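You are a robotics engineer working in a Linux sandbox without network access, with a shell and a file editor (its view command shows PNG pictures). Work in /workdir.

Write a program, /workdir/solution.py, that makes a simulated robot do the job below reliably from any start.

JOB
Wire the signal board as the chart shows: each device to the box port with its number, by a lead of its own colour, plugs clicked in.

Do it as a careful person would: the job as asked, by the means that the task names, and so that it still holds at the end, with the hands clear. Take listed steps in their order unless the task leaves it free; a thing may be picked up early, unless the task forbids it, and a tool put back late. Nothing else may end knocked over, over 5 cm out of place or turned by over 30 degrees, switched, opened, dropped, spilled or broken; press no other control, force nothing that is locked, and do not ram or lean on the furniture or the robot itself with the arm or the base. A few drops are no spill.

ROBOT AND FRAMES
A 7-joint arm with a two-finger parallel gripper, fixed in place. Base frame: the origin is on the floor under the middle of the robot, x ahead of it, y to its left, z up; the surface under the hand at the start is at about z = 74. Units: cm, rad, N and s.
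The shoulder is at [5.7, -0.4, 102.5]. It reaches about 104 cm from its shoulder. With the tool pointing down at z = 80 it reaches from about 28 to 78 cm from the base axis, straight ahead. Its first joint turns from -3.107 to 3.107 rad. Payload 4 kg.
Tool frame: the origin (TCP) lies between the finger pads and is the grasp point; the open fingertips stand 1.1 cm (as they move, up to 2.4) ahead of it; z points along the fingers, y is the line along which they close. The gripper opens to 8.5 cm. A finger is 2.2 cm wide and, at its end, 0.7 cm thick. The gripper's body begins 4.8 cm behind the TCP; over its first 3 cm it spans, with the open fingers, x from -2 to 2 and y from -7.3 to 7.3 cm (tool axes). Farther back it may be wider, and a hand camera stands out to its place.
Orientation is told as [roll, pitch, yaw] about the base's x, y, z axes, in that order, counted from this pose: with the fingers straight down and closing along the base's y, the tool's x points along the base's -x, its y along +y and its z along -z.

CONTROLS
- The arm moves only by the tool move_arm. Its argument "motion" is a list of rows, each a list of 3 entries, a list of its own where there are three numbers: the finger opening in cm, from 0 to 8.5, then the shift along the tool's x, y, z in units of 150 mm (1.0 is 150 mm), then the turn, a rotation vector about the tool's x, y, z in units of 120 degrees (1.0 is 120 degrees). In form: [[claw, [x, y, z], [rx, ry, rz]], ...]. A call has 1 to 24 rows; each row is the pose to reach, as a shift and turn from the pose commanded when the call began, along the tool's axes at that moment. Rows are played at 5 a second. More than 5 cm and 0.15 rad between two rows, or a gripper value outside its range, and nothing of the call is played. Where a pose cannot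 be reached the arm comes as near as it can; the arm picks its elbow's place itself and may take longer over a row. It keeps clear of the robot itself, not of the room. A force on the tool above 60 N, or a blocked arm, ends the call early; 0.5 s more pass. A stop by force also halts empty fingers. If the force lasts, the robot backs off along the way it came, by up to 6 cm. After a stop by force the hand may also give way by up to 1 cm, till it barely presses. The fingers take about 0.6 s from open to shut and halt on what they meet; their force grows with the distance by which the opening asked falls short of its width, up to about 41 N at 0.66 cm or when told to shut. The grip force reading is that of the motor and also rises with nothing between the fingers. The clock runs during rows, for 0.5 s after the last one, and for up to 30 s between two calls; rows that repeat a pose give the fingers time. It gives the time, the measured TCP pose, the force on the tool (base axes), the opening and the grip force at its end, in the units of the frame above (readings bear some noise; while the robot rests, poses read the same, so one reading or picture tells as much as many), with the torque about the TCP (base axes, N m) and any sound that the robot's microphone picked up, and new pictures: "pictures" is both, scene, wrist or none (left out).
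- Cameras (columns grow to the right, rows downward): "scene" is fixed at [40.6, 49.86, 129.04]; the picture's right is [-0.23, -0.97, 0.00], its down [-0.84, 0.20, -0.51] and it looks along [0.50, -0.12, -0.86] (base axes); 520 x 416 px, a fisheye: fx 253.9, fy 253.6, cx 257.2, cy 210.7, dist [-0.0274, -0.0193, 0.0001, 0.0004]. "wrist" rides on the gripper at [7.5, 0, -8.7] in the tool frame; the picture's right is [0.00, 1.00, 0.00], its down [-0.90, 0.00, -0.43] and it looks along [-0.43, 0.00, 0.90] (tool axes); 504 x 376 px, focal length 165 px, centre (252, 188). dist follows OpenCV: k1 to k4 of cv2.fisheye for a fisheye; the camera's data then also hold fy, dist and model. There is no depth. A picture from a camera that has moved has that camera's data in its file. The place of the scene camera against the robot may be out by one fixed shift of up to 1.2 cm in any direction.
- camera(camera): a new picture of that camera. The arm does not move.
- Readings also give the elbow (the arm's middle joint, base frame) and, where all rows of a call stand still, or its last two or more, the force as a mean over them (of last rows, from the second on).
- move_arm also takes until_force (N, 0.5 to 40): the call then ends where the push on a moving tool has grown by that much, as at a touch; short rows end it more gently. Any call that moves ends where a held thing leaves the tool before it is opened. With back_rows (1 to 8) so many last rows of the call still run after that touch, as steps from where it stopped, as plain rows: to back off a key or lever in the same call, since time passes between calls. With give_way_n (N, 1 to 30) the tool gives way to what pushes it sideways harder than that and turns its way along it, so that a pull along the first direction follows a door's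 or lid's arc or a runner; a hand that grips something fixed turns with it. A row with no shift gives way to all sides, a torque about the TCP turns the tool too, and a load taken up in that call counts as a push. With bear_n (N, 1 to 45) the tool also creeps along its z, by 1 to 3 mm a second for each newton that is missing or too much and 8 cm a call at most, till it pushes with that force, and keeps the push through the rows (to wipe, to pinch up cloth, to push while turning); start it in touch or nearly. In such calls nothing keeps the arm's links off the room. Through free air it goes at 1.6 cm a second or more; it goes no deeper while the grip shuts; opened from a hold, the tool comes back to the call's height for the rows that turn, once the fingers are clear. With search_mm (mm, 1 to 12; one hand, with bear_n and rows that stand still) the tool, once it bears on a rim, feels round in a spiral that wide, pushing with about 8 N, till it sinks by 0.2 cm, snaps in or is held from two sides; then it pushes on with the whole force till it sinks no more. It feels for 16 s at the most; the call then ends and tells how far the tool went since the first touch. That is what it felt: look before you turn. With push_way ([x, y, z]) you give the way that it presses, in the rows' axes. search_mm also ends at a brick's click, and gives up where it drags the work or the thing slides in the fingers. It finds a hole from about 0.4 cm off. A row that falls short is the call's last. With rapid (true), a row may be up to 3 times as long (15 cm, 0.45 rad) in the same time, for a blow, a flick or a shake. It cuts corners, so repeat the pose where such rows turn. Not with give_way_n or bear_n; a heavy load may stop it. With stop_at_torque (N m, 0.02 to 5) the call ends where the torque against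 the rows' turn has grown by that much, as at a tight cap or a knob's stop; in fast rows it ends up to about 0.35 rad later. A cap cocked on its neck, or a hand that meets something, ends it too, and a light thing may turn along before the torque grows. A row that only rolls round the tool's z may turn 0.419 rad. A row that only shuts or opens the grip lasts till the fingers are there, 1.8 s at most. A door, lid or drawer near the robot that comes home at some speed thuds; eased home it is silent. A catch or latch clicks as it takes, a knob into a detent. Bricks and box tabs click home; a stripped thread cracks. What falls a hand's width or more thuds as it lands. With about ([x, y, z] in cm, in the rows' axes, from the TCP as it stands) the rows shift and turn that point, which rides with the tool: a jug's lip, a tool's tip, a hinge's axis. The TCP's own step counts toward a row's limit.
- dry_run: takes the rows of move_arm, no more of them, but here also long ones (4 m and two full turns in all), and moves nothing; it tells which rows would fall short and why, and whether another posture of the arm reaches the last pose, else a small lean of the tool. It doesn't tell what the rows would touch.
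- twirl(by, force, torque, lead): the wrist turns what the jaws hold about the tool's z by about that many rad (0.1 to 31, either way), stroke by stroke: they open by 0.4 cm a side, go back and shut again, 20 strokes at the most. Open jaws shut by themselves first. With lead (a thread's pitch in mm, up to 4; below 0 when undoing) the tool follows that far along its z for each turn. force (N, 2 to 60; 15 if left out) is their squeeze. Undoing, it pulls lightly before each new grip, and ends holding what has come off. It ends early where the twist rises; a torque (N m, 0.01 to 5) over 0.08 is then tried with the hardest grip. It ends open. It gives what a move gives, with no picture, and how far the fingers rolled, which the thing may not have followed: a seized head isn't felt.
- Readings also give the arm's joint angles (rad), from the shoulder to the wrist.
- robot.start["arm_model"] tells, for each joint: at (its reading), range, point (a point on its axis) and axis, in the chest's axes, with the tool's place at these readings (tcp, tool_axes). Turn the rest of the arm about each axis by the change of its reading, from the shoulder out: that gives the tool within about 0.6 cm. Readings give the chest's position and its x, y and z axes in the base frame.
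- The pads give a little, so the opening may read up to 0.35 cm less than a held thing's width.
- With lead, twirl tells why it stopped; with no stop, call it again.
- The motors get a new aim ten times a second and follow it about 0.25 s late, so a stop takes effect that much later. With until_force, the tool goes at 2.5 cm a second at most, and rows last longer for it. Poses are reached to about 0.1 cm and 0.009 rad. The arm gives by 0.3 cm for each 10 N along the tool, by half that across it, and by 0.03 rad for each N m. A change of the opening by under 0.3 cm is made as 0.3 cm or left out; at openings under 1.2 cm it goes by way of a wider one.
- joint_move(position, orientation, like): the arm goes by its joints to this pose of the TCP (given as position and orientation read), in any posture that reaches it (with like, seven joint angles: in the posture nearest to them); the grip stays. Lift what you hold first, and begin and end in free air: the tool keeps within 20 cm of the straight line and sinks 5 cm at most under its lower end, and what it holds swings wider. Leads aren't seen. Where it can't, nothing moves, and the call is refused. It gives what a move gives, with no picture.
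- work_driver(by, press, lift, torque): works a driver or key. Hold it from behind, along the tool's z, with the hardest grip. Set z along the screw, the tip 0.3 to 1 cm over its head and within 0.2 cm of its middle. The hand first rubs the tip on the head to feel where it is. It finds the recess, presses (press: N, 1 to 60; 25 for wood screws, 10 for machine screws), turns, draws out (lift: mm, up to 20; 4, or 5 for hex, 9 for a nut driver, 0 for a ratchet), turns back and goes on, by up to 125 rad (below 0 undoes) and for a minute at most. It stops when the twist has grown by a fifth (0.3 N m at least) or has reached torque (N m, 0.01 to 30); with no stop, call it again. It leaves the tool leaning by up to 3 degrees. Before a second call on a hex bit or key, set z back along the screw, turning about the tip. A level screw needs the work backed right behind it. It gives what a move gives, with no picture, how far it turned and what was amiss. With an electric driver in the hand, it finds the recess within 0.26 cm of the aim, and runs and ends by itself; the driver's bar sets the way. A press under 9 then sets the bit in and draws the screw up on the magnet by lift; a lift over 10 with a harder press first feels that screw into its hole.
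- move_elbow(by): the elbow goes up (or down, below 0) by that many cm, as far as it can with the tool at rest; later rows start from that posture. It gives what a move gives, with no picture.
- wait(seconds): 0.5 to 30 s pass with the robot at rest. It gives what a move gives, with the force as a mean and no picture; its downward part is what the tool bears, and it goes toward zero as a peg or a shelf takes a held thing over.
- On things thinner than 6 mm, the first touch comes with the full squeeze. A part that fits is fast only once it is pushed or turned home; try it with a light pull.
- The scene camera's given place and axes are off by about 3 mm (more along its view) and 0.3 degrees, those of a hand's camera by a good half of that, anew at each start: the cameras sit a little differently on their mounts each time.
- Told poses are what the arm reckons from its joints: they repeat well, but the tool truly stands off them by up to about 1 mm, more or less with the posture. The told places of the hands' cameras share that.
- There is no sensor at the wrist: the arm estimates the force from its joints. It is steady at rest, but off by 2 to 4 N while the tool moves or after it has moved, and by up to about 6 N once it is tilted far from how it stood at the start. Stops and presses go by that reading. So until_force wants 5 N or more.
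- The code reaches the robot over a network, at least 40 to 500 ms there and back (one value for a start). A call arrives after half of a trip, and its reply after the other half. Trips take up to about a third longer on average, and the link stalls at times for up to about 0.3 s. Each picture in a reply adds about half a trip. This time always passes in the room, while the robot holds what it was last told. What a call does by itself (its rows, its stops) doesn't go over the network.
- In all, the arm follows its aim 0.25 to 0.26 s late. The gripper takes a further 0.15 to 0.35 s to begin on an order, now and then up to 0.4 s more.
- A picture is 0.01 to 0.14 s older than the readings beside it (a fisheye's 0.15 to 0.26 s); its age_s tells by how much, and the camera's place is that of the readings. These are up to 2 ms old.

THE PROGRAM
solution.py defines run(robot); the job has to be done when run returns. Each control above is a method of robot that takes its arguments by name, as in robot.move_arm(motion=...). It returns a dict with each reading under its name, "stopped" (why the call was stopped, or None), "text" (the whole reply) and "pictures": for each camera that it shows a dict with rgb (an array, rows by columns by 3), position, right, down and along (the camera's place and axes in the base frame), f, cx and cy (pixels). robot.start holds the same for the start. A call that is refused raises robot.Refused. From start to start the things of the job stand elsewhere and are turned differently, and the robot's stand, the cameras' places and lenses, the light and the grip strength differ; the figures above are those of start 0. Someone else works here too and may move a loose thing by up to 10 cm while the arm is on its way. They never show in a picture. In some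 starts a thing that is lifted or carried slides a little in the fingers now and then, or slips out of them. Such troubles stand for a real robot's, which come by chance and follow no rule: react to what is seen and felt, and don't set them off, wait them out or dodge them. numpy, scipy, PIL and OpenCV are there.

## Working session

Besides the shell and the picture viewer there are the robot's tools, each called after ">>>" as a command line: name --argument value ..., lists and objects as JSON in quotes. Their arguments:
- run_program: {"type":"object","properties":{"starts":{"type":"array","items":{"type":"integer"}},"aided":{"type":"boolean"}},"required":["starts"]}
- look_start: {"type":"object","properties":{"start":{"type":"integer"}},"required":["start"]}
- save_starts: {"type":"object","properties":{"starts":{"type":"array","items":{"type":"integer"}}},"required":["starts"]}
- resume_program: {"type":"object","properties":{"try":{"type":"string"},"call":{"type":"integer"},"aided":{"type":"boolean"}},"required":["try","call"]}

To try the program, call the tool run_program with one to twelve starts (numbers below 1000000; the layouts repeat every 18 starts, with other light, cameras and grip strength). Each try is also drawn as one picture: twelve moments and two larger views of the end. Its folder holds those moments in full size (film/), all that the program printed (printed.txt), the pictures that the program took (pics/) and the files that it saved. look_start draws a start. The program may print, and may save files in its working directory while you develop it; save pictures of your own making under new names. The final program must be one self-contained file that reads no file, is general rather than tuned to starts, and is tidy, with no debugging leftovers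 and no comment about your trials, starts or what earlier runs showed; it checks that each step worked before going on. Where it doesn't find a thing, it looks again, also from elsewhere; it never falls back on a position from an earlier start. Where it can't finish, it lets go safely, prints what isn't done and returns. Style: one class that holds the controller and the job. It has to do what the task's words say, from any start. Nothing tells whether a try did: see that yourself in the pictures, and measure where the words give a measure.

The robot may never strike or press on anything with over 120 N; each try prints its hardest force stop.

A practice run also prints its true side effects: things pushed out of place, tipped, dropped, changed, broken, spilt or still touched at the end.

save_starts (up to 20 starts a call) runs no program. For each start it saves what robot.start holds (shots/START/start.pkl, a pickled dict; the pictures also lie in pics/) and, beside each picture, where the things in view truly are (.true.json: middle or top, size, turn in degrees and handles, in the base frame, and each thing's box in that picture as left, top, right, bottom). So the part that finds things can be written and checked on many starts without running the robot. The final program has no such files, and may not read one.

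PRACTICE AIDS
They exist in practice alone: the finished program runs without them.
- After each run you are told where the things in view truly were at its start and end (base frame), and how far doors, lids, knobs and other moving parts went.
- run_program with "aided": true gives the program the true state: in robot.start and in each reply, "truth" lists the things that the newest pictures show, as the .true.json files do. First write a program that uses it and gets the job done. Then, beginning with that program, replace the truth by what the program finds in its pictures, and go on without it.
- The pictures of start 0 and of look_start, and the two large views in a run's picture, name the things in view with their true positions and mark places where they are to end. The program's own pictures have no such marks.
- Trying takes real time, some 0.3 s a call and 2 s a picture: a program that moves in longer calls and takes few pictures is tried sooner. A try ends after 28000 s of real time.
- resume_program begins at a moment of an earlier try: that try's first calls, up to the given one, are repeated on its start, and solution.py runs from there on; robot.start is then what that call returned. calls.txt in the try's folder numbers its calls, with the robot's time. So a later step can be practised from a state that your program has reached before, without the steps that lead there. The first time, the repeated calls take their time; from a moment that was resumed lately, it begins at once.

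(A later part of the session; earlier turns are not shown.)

```bash
cd /workdir; ls; wc -l src/*; cat build.sh; cat src/00_head.py src/10_kin.py src/20_motion.py
```

```text
__pycache__
build.sh
core.py
d_a.py
d_b.py
d_c.py
d_g.py
d_l.py
d_p.py
d_s.py
d_survey.py
d_t.py
d_u.py
d_x.py
d_z.py
dev_common.py
e1.py
e2.py
e3.py
ed.py
fall.py
geo.py
hv.py
lg.sh
lib.py
mk.sh
off.py
pics
runs
sc.py
sheet.py
shots
shots.py
sm.py
sock.py
solution.py
src
src_036
start0
t_cal.py
t_ins.py
t_ins2.py
t_plug.py
t_reach.py
t_surv.py
v
view.py
zs.py
  188 src/00_head.py
  182 src/10_kin.py
  180 src/20_motion.py
   59 src/30_pictures.py
  170 src/40_board.py
  200 src/50_plugs.py
  234 src/60_grasp.py
  238 src/70_insert.py
  196 src/80_job.py
 1647 total
#!/bin/bash
# build.sh            -> final solution.py ; build.sh dev_file -> dev solution.py
cd /workdir
cat $(ls src/*.py | grep -v 99_) > core.py
if [ -z "$1" ]; then cat core.py src/99_tail.py > solution.py; else cat core.py dev_common.py "$1" > solution.py; fi
python3 -m py_compile solution.py
"""Wires the signal board: each device to the box port with its number.

Lengths are in cm, angles in rad, forces in N.  The board's frame has its origin
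in the socket of the middle device, u towards the box, v to the left and w up.
"""
from types import SimpleNamespace as Record

import cv2
import numpy as np
from scipy.ndimage import map_coordinates
from scipy.optimize import least_squares, linear_sum_assignment
from scipy.spatial.transform import Rotation

UP = np.array([0.0, 0.0, 1.0])
DOWN_AXES = np.diag([1.0, -1.0, -1.0])      # fingers down, camera on the far side
TOLD_AXES = np.diag([-1.0, 1.0, -1.0])      # the pose that orientations are told from

# The board, in its own frame.
SLOTS = 9
PITCH = 4.2
BOARD_HEIGHT = 4.0
PORT_U = 9.1
PORT_LABEL_U = 5.9
DEVICE_LABEL_U = -2.8
LABEL_SIZE = 2.7
DEVICE_SPAN = (-4.35, 1.6, 1.6)             # from u, to u, half width
BOX_SPAN = (4.25, 10.85, 19.0)
PLATE_SPAN = (-5.9, 11.2, 20.3)

# The chart, which leans back on its stand.
CHART_SIZE = (42.0, 29.7)
CHART_LEAN = np.radians(30)
CHART_TILES = (3.85, 9.5, 19.6)             # from, to along its slope, half width

# A plug along its axis, from the middle of its coloured barrel.
PLUG_RADIUS = 0.8
TIP = 3.1
PIN_LENGTH = 1.0
TAIL = -2.25
BARREL = ((-1.15, 0.8), (1.15, 0.8))        # both rims of each part: place, radius
BOOT = ((TAIL, 0.3), (-1.15, 0.55))
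NUT = ((1.15, 0.78), (2.1, 0.78))
PIN = ((2.1, 0.41), (TIP, 0.41))
CABLE = ((-4.0, 0.27), (TAIL, 0.27))
COLOURS = ("yellow", "blue", "red")

# The hand, in the tool frame.
FINGER_END = 2.4
FINGER_HALF_WIDTH = 1.1
BITE = 0.62                                 # how far the fingers reach below a lying plug's axis
GRIP_PLACE = -0.1                           # where along the plug the pads pinch it
USUAL_HOLD = Record(centre=np.array([-0.4, 0.0, 1.85]), way=np.array([np.sin(0.7), 0.0, np.cos(0.7)]))
PADS = 32
# Ways to pinch a plug: the lean of the fingers against it, whether the camera is over its tail, and a cost.
STEEP = ((50, 0, 0.0), (54, 0, 0.1), (46, 0, 0.3), (42, 0, 0.6), (58, 0, 0.3), (62, 0, 0.6))
SHALLOW = ((-24, 1, 0.0), (-30, 1, 0.4), (-37, 1, 1.0), (50, 0, 2.0), (44, 0, 2.0), (38, 0, 2.2))
ROUGH = tuple((lean, flip, abs(lean) / 115) for lean in (0, -25, 25, 45, 55) for flip in (0, 1))
READY = 2.9                                 # opening that fits between the plugs of a pair


class Trouble(Exception):
    """A step did not work out; the message says which."""


def unit(v):
    v = np.asarray(v, float)
    return v / np.maximum(np.linalg.norm(v, axis=-1, keepdims=True), 1e-9)


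def length(v):
    return np.linalg.norm(v, axis=-1)


def wrap(angle):
    return (angle + np.pi) % (2 * np.pi) - np.pi


def level(heading):
    """The level unit vector with this heading."""
    return np.stack([np.cos(heading), np.sin(heading), np.zeros_like(heading)], -1)


def heading_of(v):
    return np.arctan2(v[..., 1], v[..., 0])


def grid(*choices):
    """All combinations of the choices, one array for each."""
    return [a.ravel() for a in np.meshgrid(*choices, indexing="ij")]


def ramp(x, low, high):
    return np.clip((x - low) / (high - low), 0.0, 1.0)


def turn(vector):
    return Rotation.from_rotvec(vector).as_matrix()


def turn_between(start, end):
    """The rotation vector, in base axes, that takes one set of axes to another."""
    return Rotation.from_matrix(end @ np.swapaxes(start, -1, -2)).as_rotvec()


def attitude(angles):
    """Tool axes from [heading of the camera's side, lean of the fingers towards it, roll]."""
    angles = np.asarray(angles, float) * [1, -1, 1]
    flat = Rotation.from_euler("ZYX", angles.reshape(-1, 3)).as_matrix() @ DOWN_AXES
    return flat.reshape(angles.shape[:-1] + (3, 3))


def angles_of(axes):
    return Rotation.from_matrix(axes @ DOWN_AXES).as_euler("ZYX") * [1, -1, 1]


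def axes_from(z, x):
    """Tool axes with this z, and x as near to the given one as it can be."""
    z = unit(z)
    x = unit(x - z * np.dot(x, z))
    return np.column_stack([x, np.cross(z, x), z])


def segment_distance(points, a, b):
    share = np.clip((points - a) @ (b - a) / max(np.dot(b - a, b - a), 1e-9), 0, 1)
    return length(points - a - share[..., None] * (b - a))


def box_distance(points, low, high):
    out = np.maximum(np.asarray(low) - points, points - np.asarray(high))
    return length(np.maximum(out, 0)) + np.minimum(out.max(-1), 0)


def sample(image, pixels):
    """Interpolated values of an image at an array of (column, row) positions."""
    flat = np.asarray(pixels, np.float32).reshape(-1, 2)
    count = len(flat)
    flat = np.concatenate([flat, np.zeros((-count % 1024, 2), np.float32)]).reshape(-1, 1024, 2)
    values = cv2.remap(image, flat, None, cv2.INTER_LINEAR, borderMode=cv2.BORDER_CONSTANT)
    return values.reshape((-1,) + image.shape[2:])[:count].reshape(pixels.shape[:-1] + image.shape[2:])


def correlate(image, pattern, floor):
    """Normalised correlation that stays near zero where the image varies by less than the floor."""
    pattern = (pattern - pattern.mean()) / (pattern.std() * pattern.size)
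    window = np.full(pattern.shape, 1 / pattern.size, np.float32)
    mean, square = (cv2.matchTemplate(i, window, cv2.TM_CCORR) for i in (image, image * image))
    spread = np.sqrt(np.maximum(square - mean * mean, 0) + floor ** 2)
    return cv2.matchTemplate(image, pattern.astype(np.float32), cv2.TM_CCORR) / spread


def peak(score):
    """Row and column of the highest value, to a fraction (None at the border), and that value."""
    row, column = np.unravel_index(np.argmax(score), score.shape)
    top = score[row, column]
    if not (0 < row < score.shape[0] - 1 and 0 < column < score.shape[1] - 1):
        return None, top
    before = np.array([score[row - 1, column], score[row, column - 1]])
    after = np.array([score[row + 1, column], score[row, column + 1]])
    return np.array([row, column]) + (after - before) / (2 * (2 * top - before - after) + 1e-9), top


class SignalBoardJob:
    """The arm's controller and the wiring job."""

    def __init__(self, robot):
        self.robot = robot
        self.board = None
        self.chart = None
        self.table = 74.0
        self.edge = -np.inf
        self.white = np.ones(3, np.float32)
        self.wires = []
        self.sweep = 1
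        self.seated = set()
        self.loose = []
        self.stale = []
        self.misses = []
        self.held = None
        self.ground = self.clutter = None
        self.thicket = Record(sockets=set(), depth=None)
        self.clicked = self.popped = False
        self.idle = 0.0
        self.note(robot.start)
        self.aim = (self.position, self.axes)
        self.opening = min(8.5, robot.start["grip_width"])
        self.read_arm_model(robot.start)
        self.read_camera_mount(robot.start["pictures"]["wrist"])

    # ------------------------------------------------------------ kinematics

    def read_arm_model(self, start):
        model = start["arm_model"]
        chest, origin = np.array(start["chest axes"]).T, np.array(start["chest position"])
        axis = unit(model["axis"]) @ chest.T
        cross = np.array([np.cross(np.eye(3), a) for a in axis])
        low, high = np.array(model["range"]).T
        self.arm = Record(
            zero=np.array(model["at"]), low=low, high=high, axis=axis,
            cross=cross, cross2=cross @ cross,
            point=np.array(model["point"]) @ chest.T + origin,
            tcp=chest @ model["tcp"] + origin, axes=chest @ np.array(model["tool_axes"]).T)

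    def forward(self, joints):
        """TCP, tool axes, joint points and joint axes for each row of joint angles."""
        arm, count = self.arm, len(joints)
        change = joints - arm.zero
        steps = (np.eye(3) + np.sin(change)[..., None, None] * arm.cross
                 + (1 - np.cos(change))[..., None, None] * arm.cross2)
        rotation, shift = np.tile(np.eye(3), (count, 1, 1)), np.zeros((count, 3))
        points, axes = np.zeros((count, 7, 3)), np.zeros((count, 7, 3))
        for i in range(7):
            points[:, i] = rotation @ arm.point[i] + shift
            axes[:, i] = rotation @ arm.axis[i]
            rotation = rotation @ steps[:, i]
            shift = points[:, i] - rotation @ arm.point[i]
        return rotation @ arm.tcp + shift, rotation @ arm.axes, points, axes

    def approach_joints(self, joints, positions, axes, rounds, margin=0.02, relax=0.0):
        """Least-motion steps towards the poses, as the arm makes them; gives joints and misses."""
        low, high = self.arm.low + margin, self.arm.high - margin
        for done in range(rounds + 1):
            tcp, tool, points, joint_axes = self.forward(joints)
            error = np.hstack([(positions - tcp) / 30, turn_between(tool, axes)])
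            miss = length(error)
            if done == rounds:
                return joints, miss
            error *= np.minimum(1, 0.4 / np.maximum(miss, 1e-9))[:, None]
            swing = np.cross(joint_axes, tcp[:, None] - points) / 30
            jacobian = np.concatenate([swing, joint_axes], 2).transpose(0, 2, 1)
            wish = np.zeros_like(joints)
            if done < rounds - 4:
                wish[:, 2] = -relax * joints[:, 2]
            free = np.ones_like(joints)
            for _ in range(2):
                usable = jacobian * free[:, None]
                rest = error - (usable @ wish[..., None])[..., 0]
                gram = usable @ usable.transpose(0, 2, 1) + 1e-3 * np.eye(6)
                step = wish * free + (usable.transpose(0, 2, 1) @ np.linalg.solve(gram, rest[..., None]))[..., 0]
                blocked = ((joints + step < low) | (joints + step > high)) & (free > 0)
                if not blocked.any():
                    break
                free[blocked] = 0
            joints = np.clip(joints + step, low, high)

    def postures(self, positions, axes):
        """Elbow-up joint angles for each pose, and how awkward they are (inf: out of reach)."""
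        away = positions - self.arm.point[0]
        azimuth = np.arctan2(away[:, 1], away[:, 0])
        seeds = np.tile([0.0, 0.7, 0.0, 1.3, 0.0, 1.1, 0.0], (len(positions), 1))
        seeds[:, 0] = azimuth
        seeds[:, 6] = np.clip(wrap(angles_of(axes)[:, 0] - azimuth), -2.6, 2.6)
        joints, miss = self.approach_joints(seeds, positions, axes, 26, margin=0.06, relax=0.3)
        return joints, np.where(miss < 0.003, self.awkwardness(joints), np.inf)

    def awkwardness(self, joints):
        """Grows near joint limits, with a straight wrist or elbow, and with the elbow aside."""
        room = np.minimum(joints - self.arm.low, self.arm.high - joints)
        return (ramp(room, 0.4, 0.0).sum(-1) + 2 * ramp(np.abs(joints[..., 5]), 0.45, 0.1)
                + 1.5 * ramp(joints[..., 3], 0.55, 0.15) + 0.5 * joints[..., 2] ** 2)

    @staticmethod
    def is_flipped(joints):
        """Whether the wrist is turned over and bent the other way."""
        return (joints[..., 5] < 0) & (np.abs(joints[..., 4]) > np.pi / 2)

    def follow(self, joints, positions, axes):
        """Joint angles along paths (path, step, ...) and whether the arm can keep to each."""
        joints = np.array(np.broadcast_to(joints, (len(positions), 7)))
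        track, sound = [], np.ones(len(positions), bool)
        for step in range(positions.shape[1]):
            after, miss = self.approach_joints(joints, positions[:, step], axes[:, step], 3)
            sound &= (miss < 0.006) & (np.abs(after - joints).max(1) < 0.9)
            track.append(after)
            joints = after
        return np.stack(track, 1), sound

    # ------------------------------------------------------------- clearance

    @staticmethod
    def hand_balls(opening):
        """Balls (x, y, z, radius) that fill the hand; the first PADS of them are the finger pads."""
        half, pads, rest = opening / 2, [], []
        end = FINGER_END - 1.3 * (opening / 8.5) ** 3
        for side in (-1, 1):
            for x in (-0.8, 0.0, 0.8):
                for z, radius in ((0.33, 0.35), (1.1, 0.42), (2.0, 0.46), (3.0, 0.5)):
                    pads.append((x * (1.1 - radius) / 0.8, side * (half + radius), end - z, radius))
            pads += [(x, side * (half + y), end, 0) for x in (-FINGER_HALF_WIDTH, FINGER_HALF_WIDTH) for y in (0, 0.6)]
            knuckle = 5.3 + 0.17 * half
            for x in (-0.6, 0.6):
                rest.append((x, side * (half + 0.7), end - 4.5, 0.8))
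                for share in (0.0, 0.33, 0.67, 1.0):
                    y = half + 2.3 + share * (knuckle - half - 2.3)
                    rest.append((x, side * y, end - 5.1 - 4.4 * share, 0.85))
            rest += [(x, side * (0.5 * half + 0.8), z, 0.8) for x in (-1.1, 1.1) for z in (-4.0, -5.8)]
            rest += [(0, side * 2.4, -8.8, 2.1), (0, side * 0.8, -7.0, 2.0)]
            rest += [(-4.6, side * 0.8, z, 1.35) for z in (-10.1, -12.0)]
            rest += [(6.9, side * y, -16.0, 1.8) for y in (1.0, 3.0)]
        rest += [(0, 0, z, 3.9) for z in (-13.0, -16.5, -20.0, -24.0)]
        rest += [(1.6, 0, -1.5, 1.3), (0, 0, -30.0, 5.2), (8.7, 0, -10.5, 1.95), (5.5, 0, -12.2, 1.0)]
        return np.array(pads + rest)

    def hand_at(self, positions, axes, opening, with_plug=True):
        balls = self.hand_balls(opening)
        if self.held is not None and with_plug:
            balls = np.vstack([balls] + [[*(self.held.centre + s * self.held.way), 0.5] for s in (1.5, TIP - 0.5)])
        return positions[..., None, :] + balls[:, :3] @ np.swapaxes(axes, -1, -2), balls[:, 3]

    def to_board(self, points):
        return (points - self.board.origin) @ self.board.axes

    def from_board(self, points):
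        return self.board.origin + np.asarray(points, float) @ self.board.axes.T

    def fixture_gap(self, points):
        """Distance to the board, the plugs in it, the chart and the benches next door."""
        if self.board is None:
            return points[..., 2] - self.table - 10
        local = self.to_board(points)
        gap = np.maximum(64 - np.abs(local[..., 1]), local[..., 2] - 12)
        row = (DEVICE_SPAN[0], DEVICE_SPAN[1], PITCH * (SLOTS - 1) / 2 + DEVICE_SPAN[2])
        fittings = (DEVICE_SPAN[0] - 1.4, DEVICE_SPAN[0], row[2])
        for (near, far, half), top in ((row, 0), (BOX_SPAN, 0), (fittings, -0.7), (PLATE_SPAN, -3.4)):
            gap = np.minimum(gap, box_distance(local, (near, -half, -9), (far, half, top)))
        for socket in self.seated:
            u, v, _ = self.socket_local(socket)
            aside = np.hypot(local[..., 0] - u, local[..., 1] - v)
            for top, radius in ((2.6, PLUG_RADIUS), (3.9, 0.4)):
                gap = np.minimum(gap, np.hypot(aside, np.maximum(local[..., 2] - top, 0)) - radius)
        if self.chart is not None:
            on_chart = (points - self.chart.origin) @ self.chart.axes
            gap = np.minimum(gap, box_distance(on_chart, self.chart.low, self.chart.high))
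        return gap

    def arm_gap(self, joints):
        """Least distance of the forearm from the table and the fixtures."""
        points = self.forward(joints.reshape(-1, 7))[2]
        shares = np.linspace(0, 1, 4)[:, None]
        forearm = points[:, None, 3] * (1 - shares) + points[:, None, 5] * shares
        gap = np.minimum(self.fixture_gap(forearm), forearm[..., 2] - self.table - 4)
        return (gap.min(1) - 5.5).reshape(joints.shape[:-1])

    def tangle(self, points, radii):
        """How deep balls reach into the space that the plugged leads take up."""
        if not self.seated:
            return np.zeros(points.shape[:-1])
        corner = np.array([-12.0, -38.0, -5.0])
        if self.thicket.sockets != self.seated:
            cells = corner + np.moveaxis(np.indices((39, 77, 31)), 0, -1)
            depth = np.full(cells.shape[:-1], -9.0)
            for centre, reach in self.arches():
                depth = np.maximum(depth, reach - length(cells - centre))
            self.thicket = Record(sockets=set(self.seated), depth=depth)
        cells = np.moveaxis(self.to_board(points) - corner, -1, 0)
        return np.maximum(radii + map_coordinates(self.thicket.depth, cells, order=1, cval=-9.0), 0)

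    def arches(self):
        """Balls, in the board's frame, along the courses that plugged leads take: upright or fallen towards the finished side."""
        for wire in self.wires:
            ends = [self.socket_local(socket) for socket in (wire.device, wire.port) if socket in self.seated]
            for end in ends:
                yield end + 5.5 * UP, 1.5
            if len(ends) == 2:
                span = ends[1] - ends[0]
                aside = unit(self.sweep * unit(np.cross(UP, span)) + [0.35, 0, 0])
                for lean, angle in zip(*grid([0.1, 0.8, 1.5], np.linspace(0.15, np.pi - 0.15, 11))):
                    rise = np.sin(angle)
                    foot = ends[0] + span * (1 - np.cos(angle)) / 2 + (3.5 + 2.5 * np.sqrt(rise)) * UP
                    yield foot + 9.5 * rise ** 2 * (np.cos(lean) * UP + np.sin(lean) * aside), 0.6 + 1.8 * rise ** 2

    # ---------------------------------------------------------------- motion

    def note(self, reply):
        self.reply = reply
        self.clicked |= "snap" in str(reply.get("heard"))
        self.popped |= "pop" in str(reply.get("heard"))
        self.position = np.array(reply["position"], float)
        self.axes = Rotation.from_euler("xyz", reply["orientation"]).as_matrix() @ TOLD_AXES
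        self.joints = np.array(reply["joint angles"], float)

    def play(self, poses, opening=None, **options):
        """Plays poses as rows; False where the arm was stopped or fell short."""
        if opening is not None:
            self.opening = opening
        for first in range(0, len(poses), 24):
            position, axes = self.aim
            chunk = poses[first:first + 24]
            rows = [[float(self.opening), (axes.T @ (p - position) / 15).tolist(),
                     (axes.T @ turn_between(axes, a) / np.radians(120)).tolist()] for p, a in chunk]
            try:
                self.note(self.robot.move_arm(motion=rows, **options))
            except self.robot.Refused as refusal:
                raise Trouble("a move was refused: %s" % refusal) from None
            if self.reply["stopped"] or "out of reach" in self.reply["text"]:
                self.aim = (self.position, self.axes)
                return False
            self.aim = chunk[-1]
        return True

    def line(self, position, axes=None, step=3.0, start=None):
        """Poses along a straight line from the commanded pose."""
        from_position, from_axes = self.aim if start is None else start
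        vector = np.zeros(3) if axes is None else turn_between(from_axes, axes)
        count = int(max(1, np.ceil(length(position - from_position) / step), np.ceil(length(vector) / 0.13)))
        return [(from_position + (position - from_position) * k / count, turn(vector * k / count) @ from_axes)
                for k in range(1, count + 1)]

    def glide(self, position, axes=None, step=3.0, rest=0, **options):
        poses = self.line(position, axes, step)
        return self.play(poses + poses[-1:] * rest, **options)

    def grip(self, opening):
        self.play([self.aim] * 3, opening=opening)
        return self.reply["grip_width"]

    def station(self, position, axes):
        """A pose as [x, y, z, heading, lean, roll], its heading unwound as the last joint needs it."""
        angles = angles_of(axes)
        away = position - self.arm.point[0]
        azimuth = np.arctan2(away[1], away[0])
        angles[0] = azimuth + wrap(angles[0] - azimuth)
        return np.concatenate([position, angles])

    def here(self):
        station = self.station(*self.aim)
        azimuth = np.arctan2(station[1] - self.arm.point[0, 1], station[0] - self.arm.point[0, 0])
        station[3] += 2 * np.pi * np.round((azimuth + self.joints[6] - station[3]) / (2 * np.pi))
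        return station

    @staticmethod
    def spread(stations, count=None, step=4.5):
        """Evenly timed stations along a chain of them, at the speed that rows allow."""
        stations = np.array(stations)
        legs = np.diff(stations, axis=0)
        rows = np.maximum(length(legs[:, :3]) / step, (length(legs[:, 3:5]) + np.abs(legs[:, 5])) / 0.14) + 1e-6
        if count is None:
            rows = np.ceil(rows - 1e-3) + 1e-6
            count = max(1, int(rows.sum()))
        clock = np.concatenate([[0], np.cumsum(rows)])
        times = np.linspace(0, clock[-1], count + 1)[1:]
        return np.column_stack([np.interp(times, clock, column) for column in stations.T]), clock[-1]

    def rate_routes(self, chains, joints, count=28):
        """Cost of each chain of stations (inf: not possible) and the joint angles at its end."""
        spread = [self.spread(chain, count) for chain in chains]
        stations = np.array([s for s, _ in spread])
        axes = attitude(stations[..., 3:])
        track, sound = self.follow(joints, stations[..., :3], axes)
        cost = np.full(len(chains), np.inf)
        if sound.any():
            points, radii = self.hand_at(stations[sound, :, :3], axes[sound], min(self.opening, READY))
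            gap = (np.minimum(self.fixture_gap(points), points[..., 2] - self.table - 0.5) - radii).min(2)
            allowed = np.minimum(1.5, np.minimum(gap[:, :1], gap[:, -1:]) - 0.3)
            clear = (gap > np.maximum(allowed, 0)).all(1) & (self.arm_gap(track[sound]) > 1).all(1)
            rows = np.array([r for _, r in spread])[sound]
            brush = self.tangle(points, radii).max(2).mean(1) * rows
            awkward = self.awkwardness(track[sound])
            flips = 60 * self.is_flipped(track[sound, -1]) + 12 * ramp(np.abs(track[sound, :, 5]).min(1), 0.3, 0.1)
            cost[sound] = np.where(clear, rows + 8 * brush + 4 * awkward.max(1) + 6 * awkward[:, -1] + flips, np.inf)
        return cost, track[:, -1]

    def raised(self, station, height, pull, upright):
        """The station at that height, drawn towards the robot and stood more upright."""
        out = station.copy()
        out[2] = max(station[2], self.table + height)
        out[:2] -= pull * unit(station[:2] - self.arm.point[0, :2])
        out[4:] *= 1 - upright
        return out

    def eased(self, station, amount):
        """The station with the hand's body leaning towards the robot, the more the farther off it is."""
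        away = station[:2] - self.arm.point[0, :2]
        angle = heading_of(away) - station[3]
        return station + amount * ramp(length(away), 45, 62) * np.array([0, 0, 0, 0, np.cos(angle), np.sin(angle)])

    def routes(self, start, goal):
        """Chains of stations that lead from start to goal, directly or over the top."""
        chains = [[start, goal]]
        for height in (12, 20, 28):
            for pull in (0, 10, 20):
                for upright in (0, 1):
                    ends = [self.raised(s, height, pull * ramp(length(s[:2]), 40, 60), upright) for s in (start, goal)]
                    chains.append([start, ends[0], ends[1], goal])
                    chains.append([start, (ends[0] + ends[1]) / 2, goal])
        return chains

    def play_stations(self, chain, rest=0, step=3.5):
        """Plays a chain of stations; with a plug in hand, smoothed so that its lead does not swing."""
        if self.held is None:
            parts = [self.spread(chain)[0]]
        else:
            stations = np.vstack([chain[0], self.spread(chain, step=step)[0]])
            cuts = np.linspace(0, len(stations) - 1, int(np.ceil((len(stations) - 1) / 19)) + 1).astype(int)
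            parts = [sum(stations[np.clip(np.arange(a + 1, b + 5) - lag, a, b)] for lag in range(5)) / 5
                     for a, b in zip(cuts, cuts[1:])]
        parts[-1] = np.vstack([parts[-1]] + [parts[-1][-1:]] * rest)
        return all(self.play(list(zip(part[:, :3], attitude(part[:, 3:])))) for part in parts)

    def swing(self, position, axes, joints):
        """A joint move in free air to a pose in the given posture."""
        orientation = Rotation.from_matrix(axes @ TOLD_AXES).as_euler("xyz")
        try:
            self.note(self.robot.joint_move(position=position.tolist(), orientation=orientation.tolist(),
                                            like=joints.tolist()))
        except self.robot.Refused:
            return False
        self.aim = (self.position, self.axes)
        return not self.reply["stopped"]

    def raise_elbow(self):
        try:
            self.note(self.robot.move_elbow(by=30))
        except self.robot.Refused:
            return
        self.aim = (self.position, self.axes)

    def take_route(self, plan, rest=1, step=3.5):
        """Plays the best of the chains that plan(here) offers; False if none is possible."""
        if self.held is None and self.is_flipped(self.joints):
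            self.take_ready_posture()
        for attempt in range(2):
            chains, extra = plan(self.here())
            cost, ends = self.rate_routes(chains, self.joints)
            best = int(np.argmin(cost + extra))
            drifted = attempt == 0 and abs(self.joints[2]) > 0.5 and abs(ends[best, 2]) > 0.8
            if np.isfinite(cost[best]) and not drifted:
                if self.play_stations(chains[best], rest, step):
                    self.aim = (self.position, self.axes)
                    return True
                if self.reply["stopped"]:
                    raise Trouble("the hand was stopped on its way: " + self.reply["stopped"])
            self.raise_elbow()
        return False

    def travel(self, position, axes, rest=1):
        """Moves the hand through free air to a pose; False if there is no way."""
        return self.take_route(lambda here: (self.routes(here, self.station(position, axes)), 0), rest)

    def take_ready_posture(self):
        """Brings the arm, from any posture, to the elbow-up one with the camera on the far side."""
        if self.position[2] < self.table + 28:
            self.glide(self.raised(self.here(), 30, 12 * ramp(length(self.position[:2]), 55, 80), 0)[:3])
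        for position in (np.array([42.0, 0.5 * self.position[1], self.table + 32]), self.position + 4 * UP):
            for heading in (0.0, np.sign(self.joints[6]) * 1.5):
                axes = attitude([heading, 0.2, 0])
                joints, awkward = self.postures(position[None], axes[None])
                if np.isfinite(awkward[0]) and self.swing(position, axes, joints[0]):
                    return
        self.raise_elbow()
```

```bash
cd /workdir; cat src/30_pictures.py src/40_board.py
```

```text
    # -------------------------------------------------------------- pictures

    def read_camera_mount(self, picture):
        axes = np.column_stack([picture["right"], picture["down"], picture["along"]])
        self.mount = Record(position=self.axes.T @ (picture["position"] - self.position),
                            axes=Rotation.from_matrix(self.axes.T @ axes).as_matrix())

    def shoot(self):
        """A wrist picture with the tool's pose and a mask of what the hand does not hide."""
        reply = self.robot.camera(camera="wrist")
        if "position" in reply:
            self.note(reply)
        picture = reply["pictures"]["wrist"]
        rgb = np.asarray(picture["rgb"], np.float32)
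        rows, columns = np.indices(rgb.shape[:2])
        free = rows < picture["cy"] + 4 + 0.6 * np.maximum(np.abs(columns - picture["cx"]) - 50, 0)
        return Record(rgb=rgb, free=free.astype(np.float32), f=picture["f"], tcp=self.position, tool=self.axes, tints={},
                      centre=np.array([picture["cx"], picture["cy"]]) - 0.5)

    def eye(self, shot, mount=None):
        mount = mount or self.mount
        return shot.tcp + shot.tool @ mount.position, shot.tool @ mount.axes

    def project(self, shot, points, mount=None):
        position, axes = self.eye(shot, mount)
        local = (points - position) @ axes
        return shot.centre + shot.f * local[..., :2] / np.maximum(local[..., 2:], 1e-3)

    def rays(self, shot, pixels):
        flat = (pixels - shot.centre) / shot.f
        return unit(np.concatenate([flat, np.ones_like(flat[..., :1])], -1) @ self.eye(shot)[1].T)

    def look(self, target, distance, heading, lean=0.0, strict=1.0):
        """Takes a picture of a point from about this distance and attitude; None if it can't."""
        shots = self.look_from([target], distance, heading, lean, strict)
        return shots and shots[0]

    def look_from(self, targets, distance, heading, lean, strict):
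        """Takes a picture of each point, all in one attitude; None if it can't."""
        wishes = np.column_stack(grid([0, -0.5, 0.5, -1.0, 1.0, -1.6, 1.6], [0, 0.25, 0.5, 0.75, -0.25],
                                      [0, -0.25, 0.25, -0.5, 0.5], [0, 4, 9]))
        axes = attitude(np.array([heading, lean, 0]) + wishes[:, :3])
        offsets = -(distance + wishes[:, 3:]) * axes[:, :, 2] - axes @ self.mount.position
        cost = strict * np.abs(wishes) @ [1.2, 3.0, 3.0, 0.25]
        order = np.argsort(cost)
        for batch in (order[:60], order):
            total = cost[batch] + np.max([self.pose_cost(target + offsets[batch], axes[batch], READY, margin=2.0)
                                          for target in targets], 0)
            if total.min() < cost[batch].max() + 1:
                break
        for k in batch[np.argsort(total)[:min(3, np.isfinite(total).sum())]]:
            shots = []
            for target in targets:
                if self.travel(target + offsets[k], axes[k], rest=2):
                    shots.append(self.shoot())
            if len(shots) == len(targets):
                return shots
        return None

    # ----------------------------------------------------------------- board

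    @staticmethod
    def slot_v(slot):
        return PITCH * ((SLOTS - 1) / 2 - slot)

    def socket_local(self, socket):
        row, slot = socket
        return np.array([PORT_U if row == "port" else 0.0, self.slot_v(slot), 0.0])

    def socket_point(self, socket):
        return self.from_board(self.socket_local(socket))

    def saturation(self, rgb):
        rgb = rgb / self.white
        return (rgb.max(-1) - rgb.min(-1)) / (rgb.max(-1) + 10)

    def read_white(self, shot):
        """Takes the tint of the bright table as the neutral colour."""
        pixels = shot.rgb[shot.free > 0]
        tint = np.median(pixels[pixels.mean(1) >= np.percentile(pixels.mean(1), 70)], axis=0)
        self.white = tint / tint.mean()

    def spot_board(self, shot):
        """Rough board pose from one picture, by matching its pattern from above; None if unseen."""
        scale = 3.0
        u, v = np.meshgrid(np.arange(-6, 12, 1 / scale), np.arange(-21, 21, 1 / scale), indexing="ij")
        across = np.abs((v + PITCH / 2) % PITCH - PITCH / 2)
        in_row = np.abs(v) < PITCH * SLOTS / 2
        device = in_row & (across < DEVICE_SPAN[2]) & (u > DEVICE_SPAN[0]) & (u < DEVICE_SPAN[1])
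        label = in_row & (across < LABEL_SIZE / 2) & (
            np.minimum(np.abs(u - PORT_LABEL_U), np.abs(u - DEVICE_LABEL_U)) < LABEL_SIZE / 2)
        box = in_row & (u > BOX_SPAN[0]) & (u < BOX_SPAN[1])
        grey = np.where(label, 0.7, np.where(box, 0.15, np.where(device, 0.5, np.where(in_row, 0.45, 0.8))))
        patterns = [cv2.GaussianBlur(p.astype(np.float32), (0, 0), 1) for p in (grey, device & ~label)]
        a, b = np.meshgrid(np.arange(-38, 38, 1 / scale), np.arange(-55, 55, 1 / scale), indexing="ij")
        images = (shot.rgb.mean(-1) * shot.free / 255, self.saturation(shot.rgb) * shot.free)
        best = (0.9, None)
        for height in self.table + BOARD_HEIGHT + np.array([0.0, -2.0, 2.0]):
            for heading in np.radians(np.arange(-30, 31, 2)):
                axes = turn(heading * UP)
                points = np.array([60.0, 0, height]) + np.stack([a, b, 0 * a], -1) @ axes.T
                pixels = self.project(shot, points)
                score = sum(correlate(sample(image, pixels), pattern, 0.04) for image, pattern in zip(images, patterns))
                peak = np.unravel_index(np.argmax(score), score.shape)
                if score[peak] > best[0]:
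                    best = (score[peak], Record(origin=points[peak] + axes @ [6, 21, 0], axes=axes))
        return best[1]

    def patch(self, shot, image, centre, half, scale):
        """The image as seen from above on a square of the board's top, far side up."""
        steps = np.arange(half * scale, -half * scale - 1, -1) / scale
        u, v = np.meshgrid(steps, steps, indexing="ij")
        return sample(image, self.project(shot, self.from_board(centre + np.stack([u, v, 0 * u], -1))))

    def sight_marks(self, shot, search):
        """Pairs of a board point and its pixel, for the labels and holes that show clearly."""
        scale, pairs = 20, []
        pale = 1 - self.saturation(shot.rgb)
        bright = shot.rgb.mean(-1) / np.percentile(shot.rgb, 95)
        steps = np.arange(-34, 35) / scale
        u, v = np.meshgrid(steps, steps)
        inset, radius = LABEL_SIZE / 2 - np.maximum(np.abs(u), np.abs(v)), np.hypot(u, v)[16:-16, 16:-16]
        square, disc = (edge * np.exp(-(edge / 0.16) ** 2) for edge in (inset, 0.5 - radius))
        ring = (1 - ((radius - 0.47) / 0.15) ** 2) * np.exp(-0.5 * ((radius - 0.47) / 0.15) ** 2)
        for row, image, pattern, floor in ((PORT_LABEL_U, bright, square, 0.1), (DEVICE_LABEL_U, pale, square, 0.1),
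                                           (0.0, pale, disc, 0.1), (PORT_U, bright, ring, 0.02)):
            for slot in range(SLOTS):
                point, half = np.array([row, self.slot_v(slot), 0]), len(pattern) // 2 / scale + search
                if self.patch(shot, shot.free, point, half, 2).min() < 0.9:
                    continue
                score = correlate(self.patch(shot, image, point, half, scale), pattern, floor)
                offset, height = peak(score)
                if offset is not None and height > 0.1:
                    seen = point + np.append(len(score) // 2 - offset, 0) / scale
                    pairs.append((point, self.project(shot, self.from_board(seen))))
        return pairs

    def feel_height(self):
        """The height of the box's top, by a light touch of the shut fingers; None if there is none."""
        spot = self.from_board([PORT_U - 1.2, self.slot_v(3.5), 0]) + FINGER_END * UP
        axes = attitude([heading_of(spot), 0.0, 0.0])
        self.opening = 1.3
        felt = None
        if self.travel(spot + 2.0 * UP, axes, rest=2):
            self.glide(spot + 0.8 * UP, rest=1)
            if not self.glide(spot - 1.2 * UP, step=0.15, until_force=6):
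                felt = self.position[2] - FINGER_END
            self.glide(spot + 5 * UP, opening=READY)
        return felt

    def calibrate(self, shots, height):
        """Fits the board's pose and the camera's mount to the marks in these pictures and the felt height."""
        mount, board, change = self.mount, self.board, np.zeros(10)

        def misfit(change, views):
            self.mount = Record(position=mount.position + mount.axes @ change[:3], axes=mount.axes @ turn(change[3:6]))
            self.board = Record(origin=board.origin + change[6:9], axes=turn(change[9] * UP) @ board.axes)
            errors = [(self.project(shot, self.from_board(points)) - pixels).ravel() for shot, points, pixels in views]
            errors.append(np.full(9, 0.0 if height is None else (self.board.origin[2] - height) / 0.06))
            return np.concatenate([np.concatenate(errors) / 0.8, change[:3] / [0.15, 0.15, 0.35], change[3:6] / 0.002])

        for search in (1.1, 0.4):
            sighted = [(shot, self.sight_marks(shot, search)) for shot in shots]
            views = [(shot, *map(np.array, zip(*pairs))) for shot, pairs in sighted if pairs]
            if sum(len(points) for _, points, _ in views) < 50:
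                return False
            change = least_squares(misfit, change, loss="soft_l1", args=(views,)).x
            errors = misfit(change, views)
        self.table = self.board.origin[2] - BOARD_HEIGHT
        return np.median(np.abs(errors)) < 0.7

    def find_chart(self, shot):
        """Places the chart, as an obstacle, by its row of coloured tiles."""
        image = self.saturation(shot.rgb) * shot.free
        slope, width = np.arange(0.5, 13, 0.5), np.arange(-60, 60, 0.5)
        tiles = np.outer((slope > CHART_TILES[0]) & (slope < CHART_TILES[1]),
                         np.abs(np.arange(-22, 22.1, 0.5)) < CHART_TILES[2]).astype(np.float32)
        distances, best = np.arange(14, 56, 0.7), 0.5
        for heading in np.radians(np.arange(-40, 41, 2.5)):
            axes = self.board.axes @ turn(heading * UP) @ turn([0, CHART_LEAN, 0])
            feet = self.from_board([0, 0, -BOARD_HEIGHT]) + np.outer(distances, np.cross(axes[:, 1], UP))
            points = feet[:, None, None] + slope[:, None, None] * axes[:, 2] + width[:, None] * axes[:, 1]
            strips = sample(image, self.project(shot, points)).reshape(-1, len(width))
            score = correlate(strips, tiles, 0.1)[::len(slope)]
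            row, column = np.unravel_index(np.argmax(score), score.shape)
            if score[row, column] > best:
                best = score[row, column]
                self.chart = Record(origin=feet[row] + (width[column] + 22) * axes[:, 1], axes=axes,
                                    low=(-0.8, -CHART_SIZE[0] / 2 - 1, -12), high=(16, CHART_SIZE[0] / 2 + 1, CHART_SIZE[1] + 1))
        return best > 0.5

    def find_edge(self, shot):
        """Notes where the table's front edge runs."""
        u, v = np.meshgrid(np.arange(PLATE_SPAN[0] - 1, -45, -0.25), np.arange(-40, 40, 0.5), indexing="ij")
        pixels = self.project(shot, self.from_board(np.stack([u, v, 0 * u - BOARD_HEIGHT], -1)))
        colour = np.median(sample(shot.rgb, pixels), axis=1)
        near = np.median(colour[:20], axis=0)
        beyond = np.abs(colour - near).mean(1) > 0.3 * near.mean()
        self.edge = u[np.argmax(beyond) if beyond.any() else -1, 0]

    def read_wiring(self, shots):
        """One wire for each device: its socket, the port with the same number and its colour."""
        likeness, votes, tints = np.zeros((SLOTS, SLOTS)), np.zeros((SLOTS, SLOTS)), np.zeros((SLOTS, len(COLOURS)))
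        for shot in shots:
            def label(row, slot, half):
                point = np.array([row, self.slot_v(slot), 0])
                if self.patch(shot, shot.free, point, LABEL_SIZE / 2, 4).min() > 0.9:
                    return self.patch(shot, shot.rgb.mean(-1), point, half, 10)
                return None

            ports = [label(PORT_LABEL_U, slot, 1.0) for slot in range(SLOTS)]
            for slot in range(SLOTS):
                device = label(DEVICE_LABEL_U, slot, 1.2)
                if device is None:
                    continue
                top = self.from_board([[-0.9, self.slot_v(slot) + side, 0] for side in (-0.9, 0.9)])
                tints[slot] += [sample(self.tint(shot, colour), self.project(shot, top)).sum() for colour in COLOURS]
                for number, port in enumerate(ports):
                    if port is not None:
                        likeness[slot, number] += correlate(device, port, 2.0).max()
                        votes[slot, number] += 1
        likeness /= np.maximum(votes, 1)
        numbers = linear_sum_assignment(-likeness)[1]
        if likeness[np.arange(SLOTS), numbers].min() < 0.75 or tints.max(1).min() < 1:
            return None
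        return [Record(device=("device", slot), port=("port", int(number)), colour=COLOURS[np.argmax(tints[slot])],
                       end=None, bend=0, others=[], styles=STEEP, moves=0)
                for slot, number in enumerate(numbers)]
```

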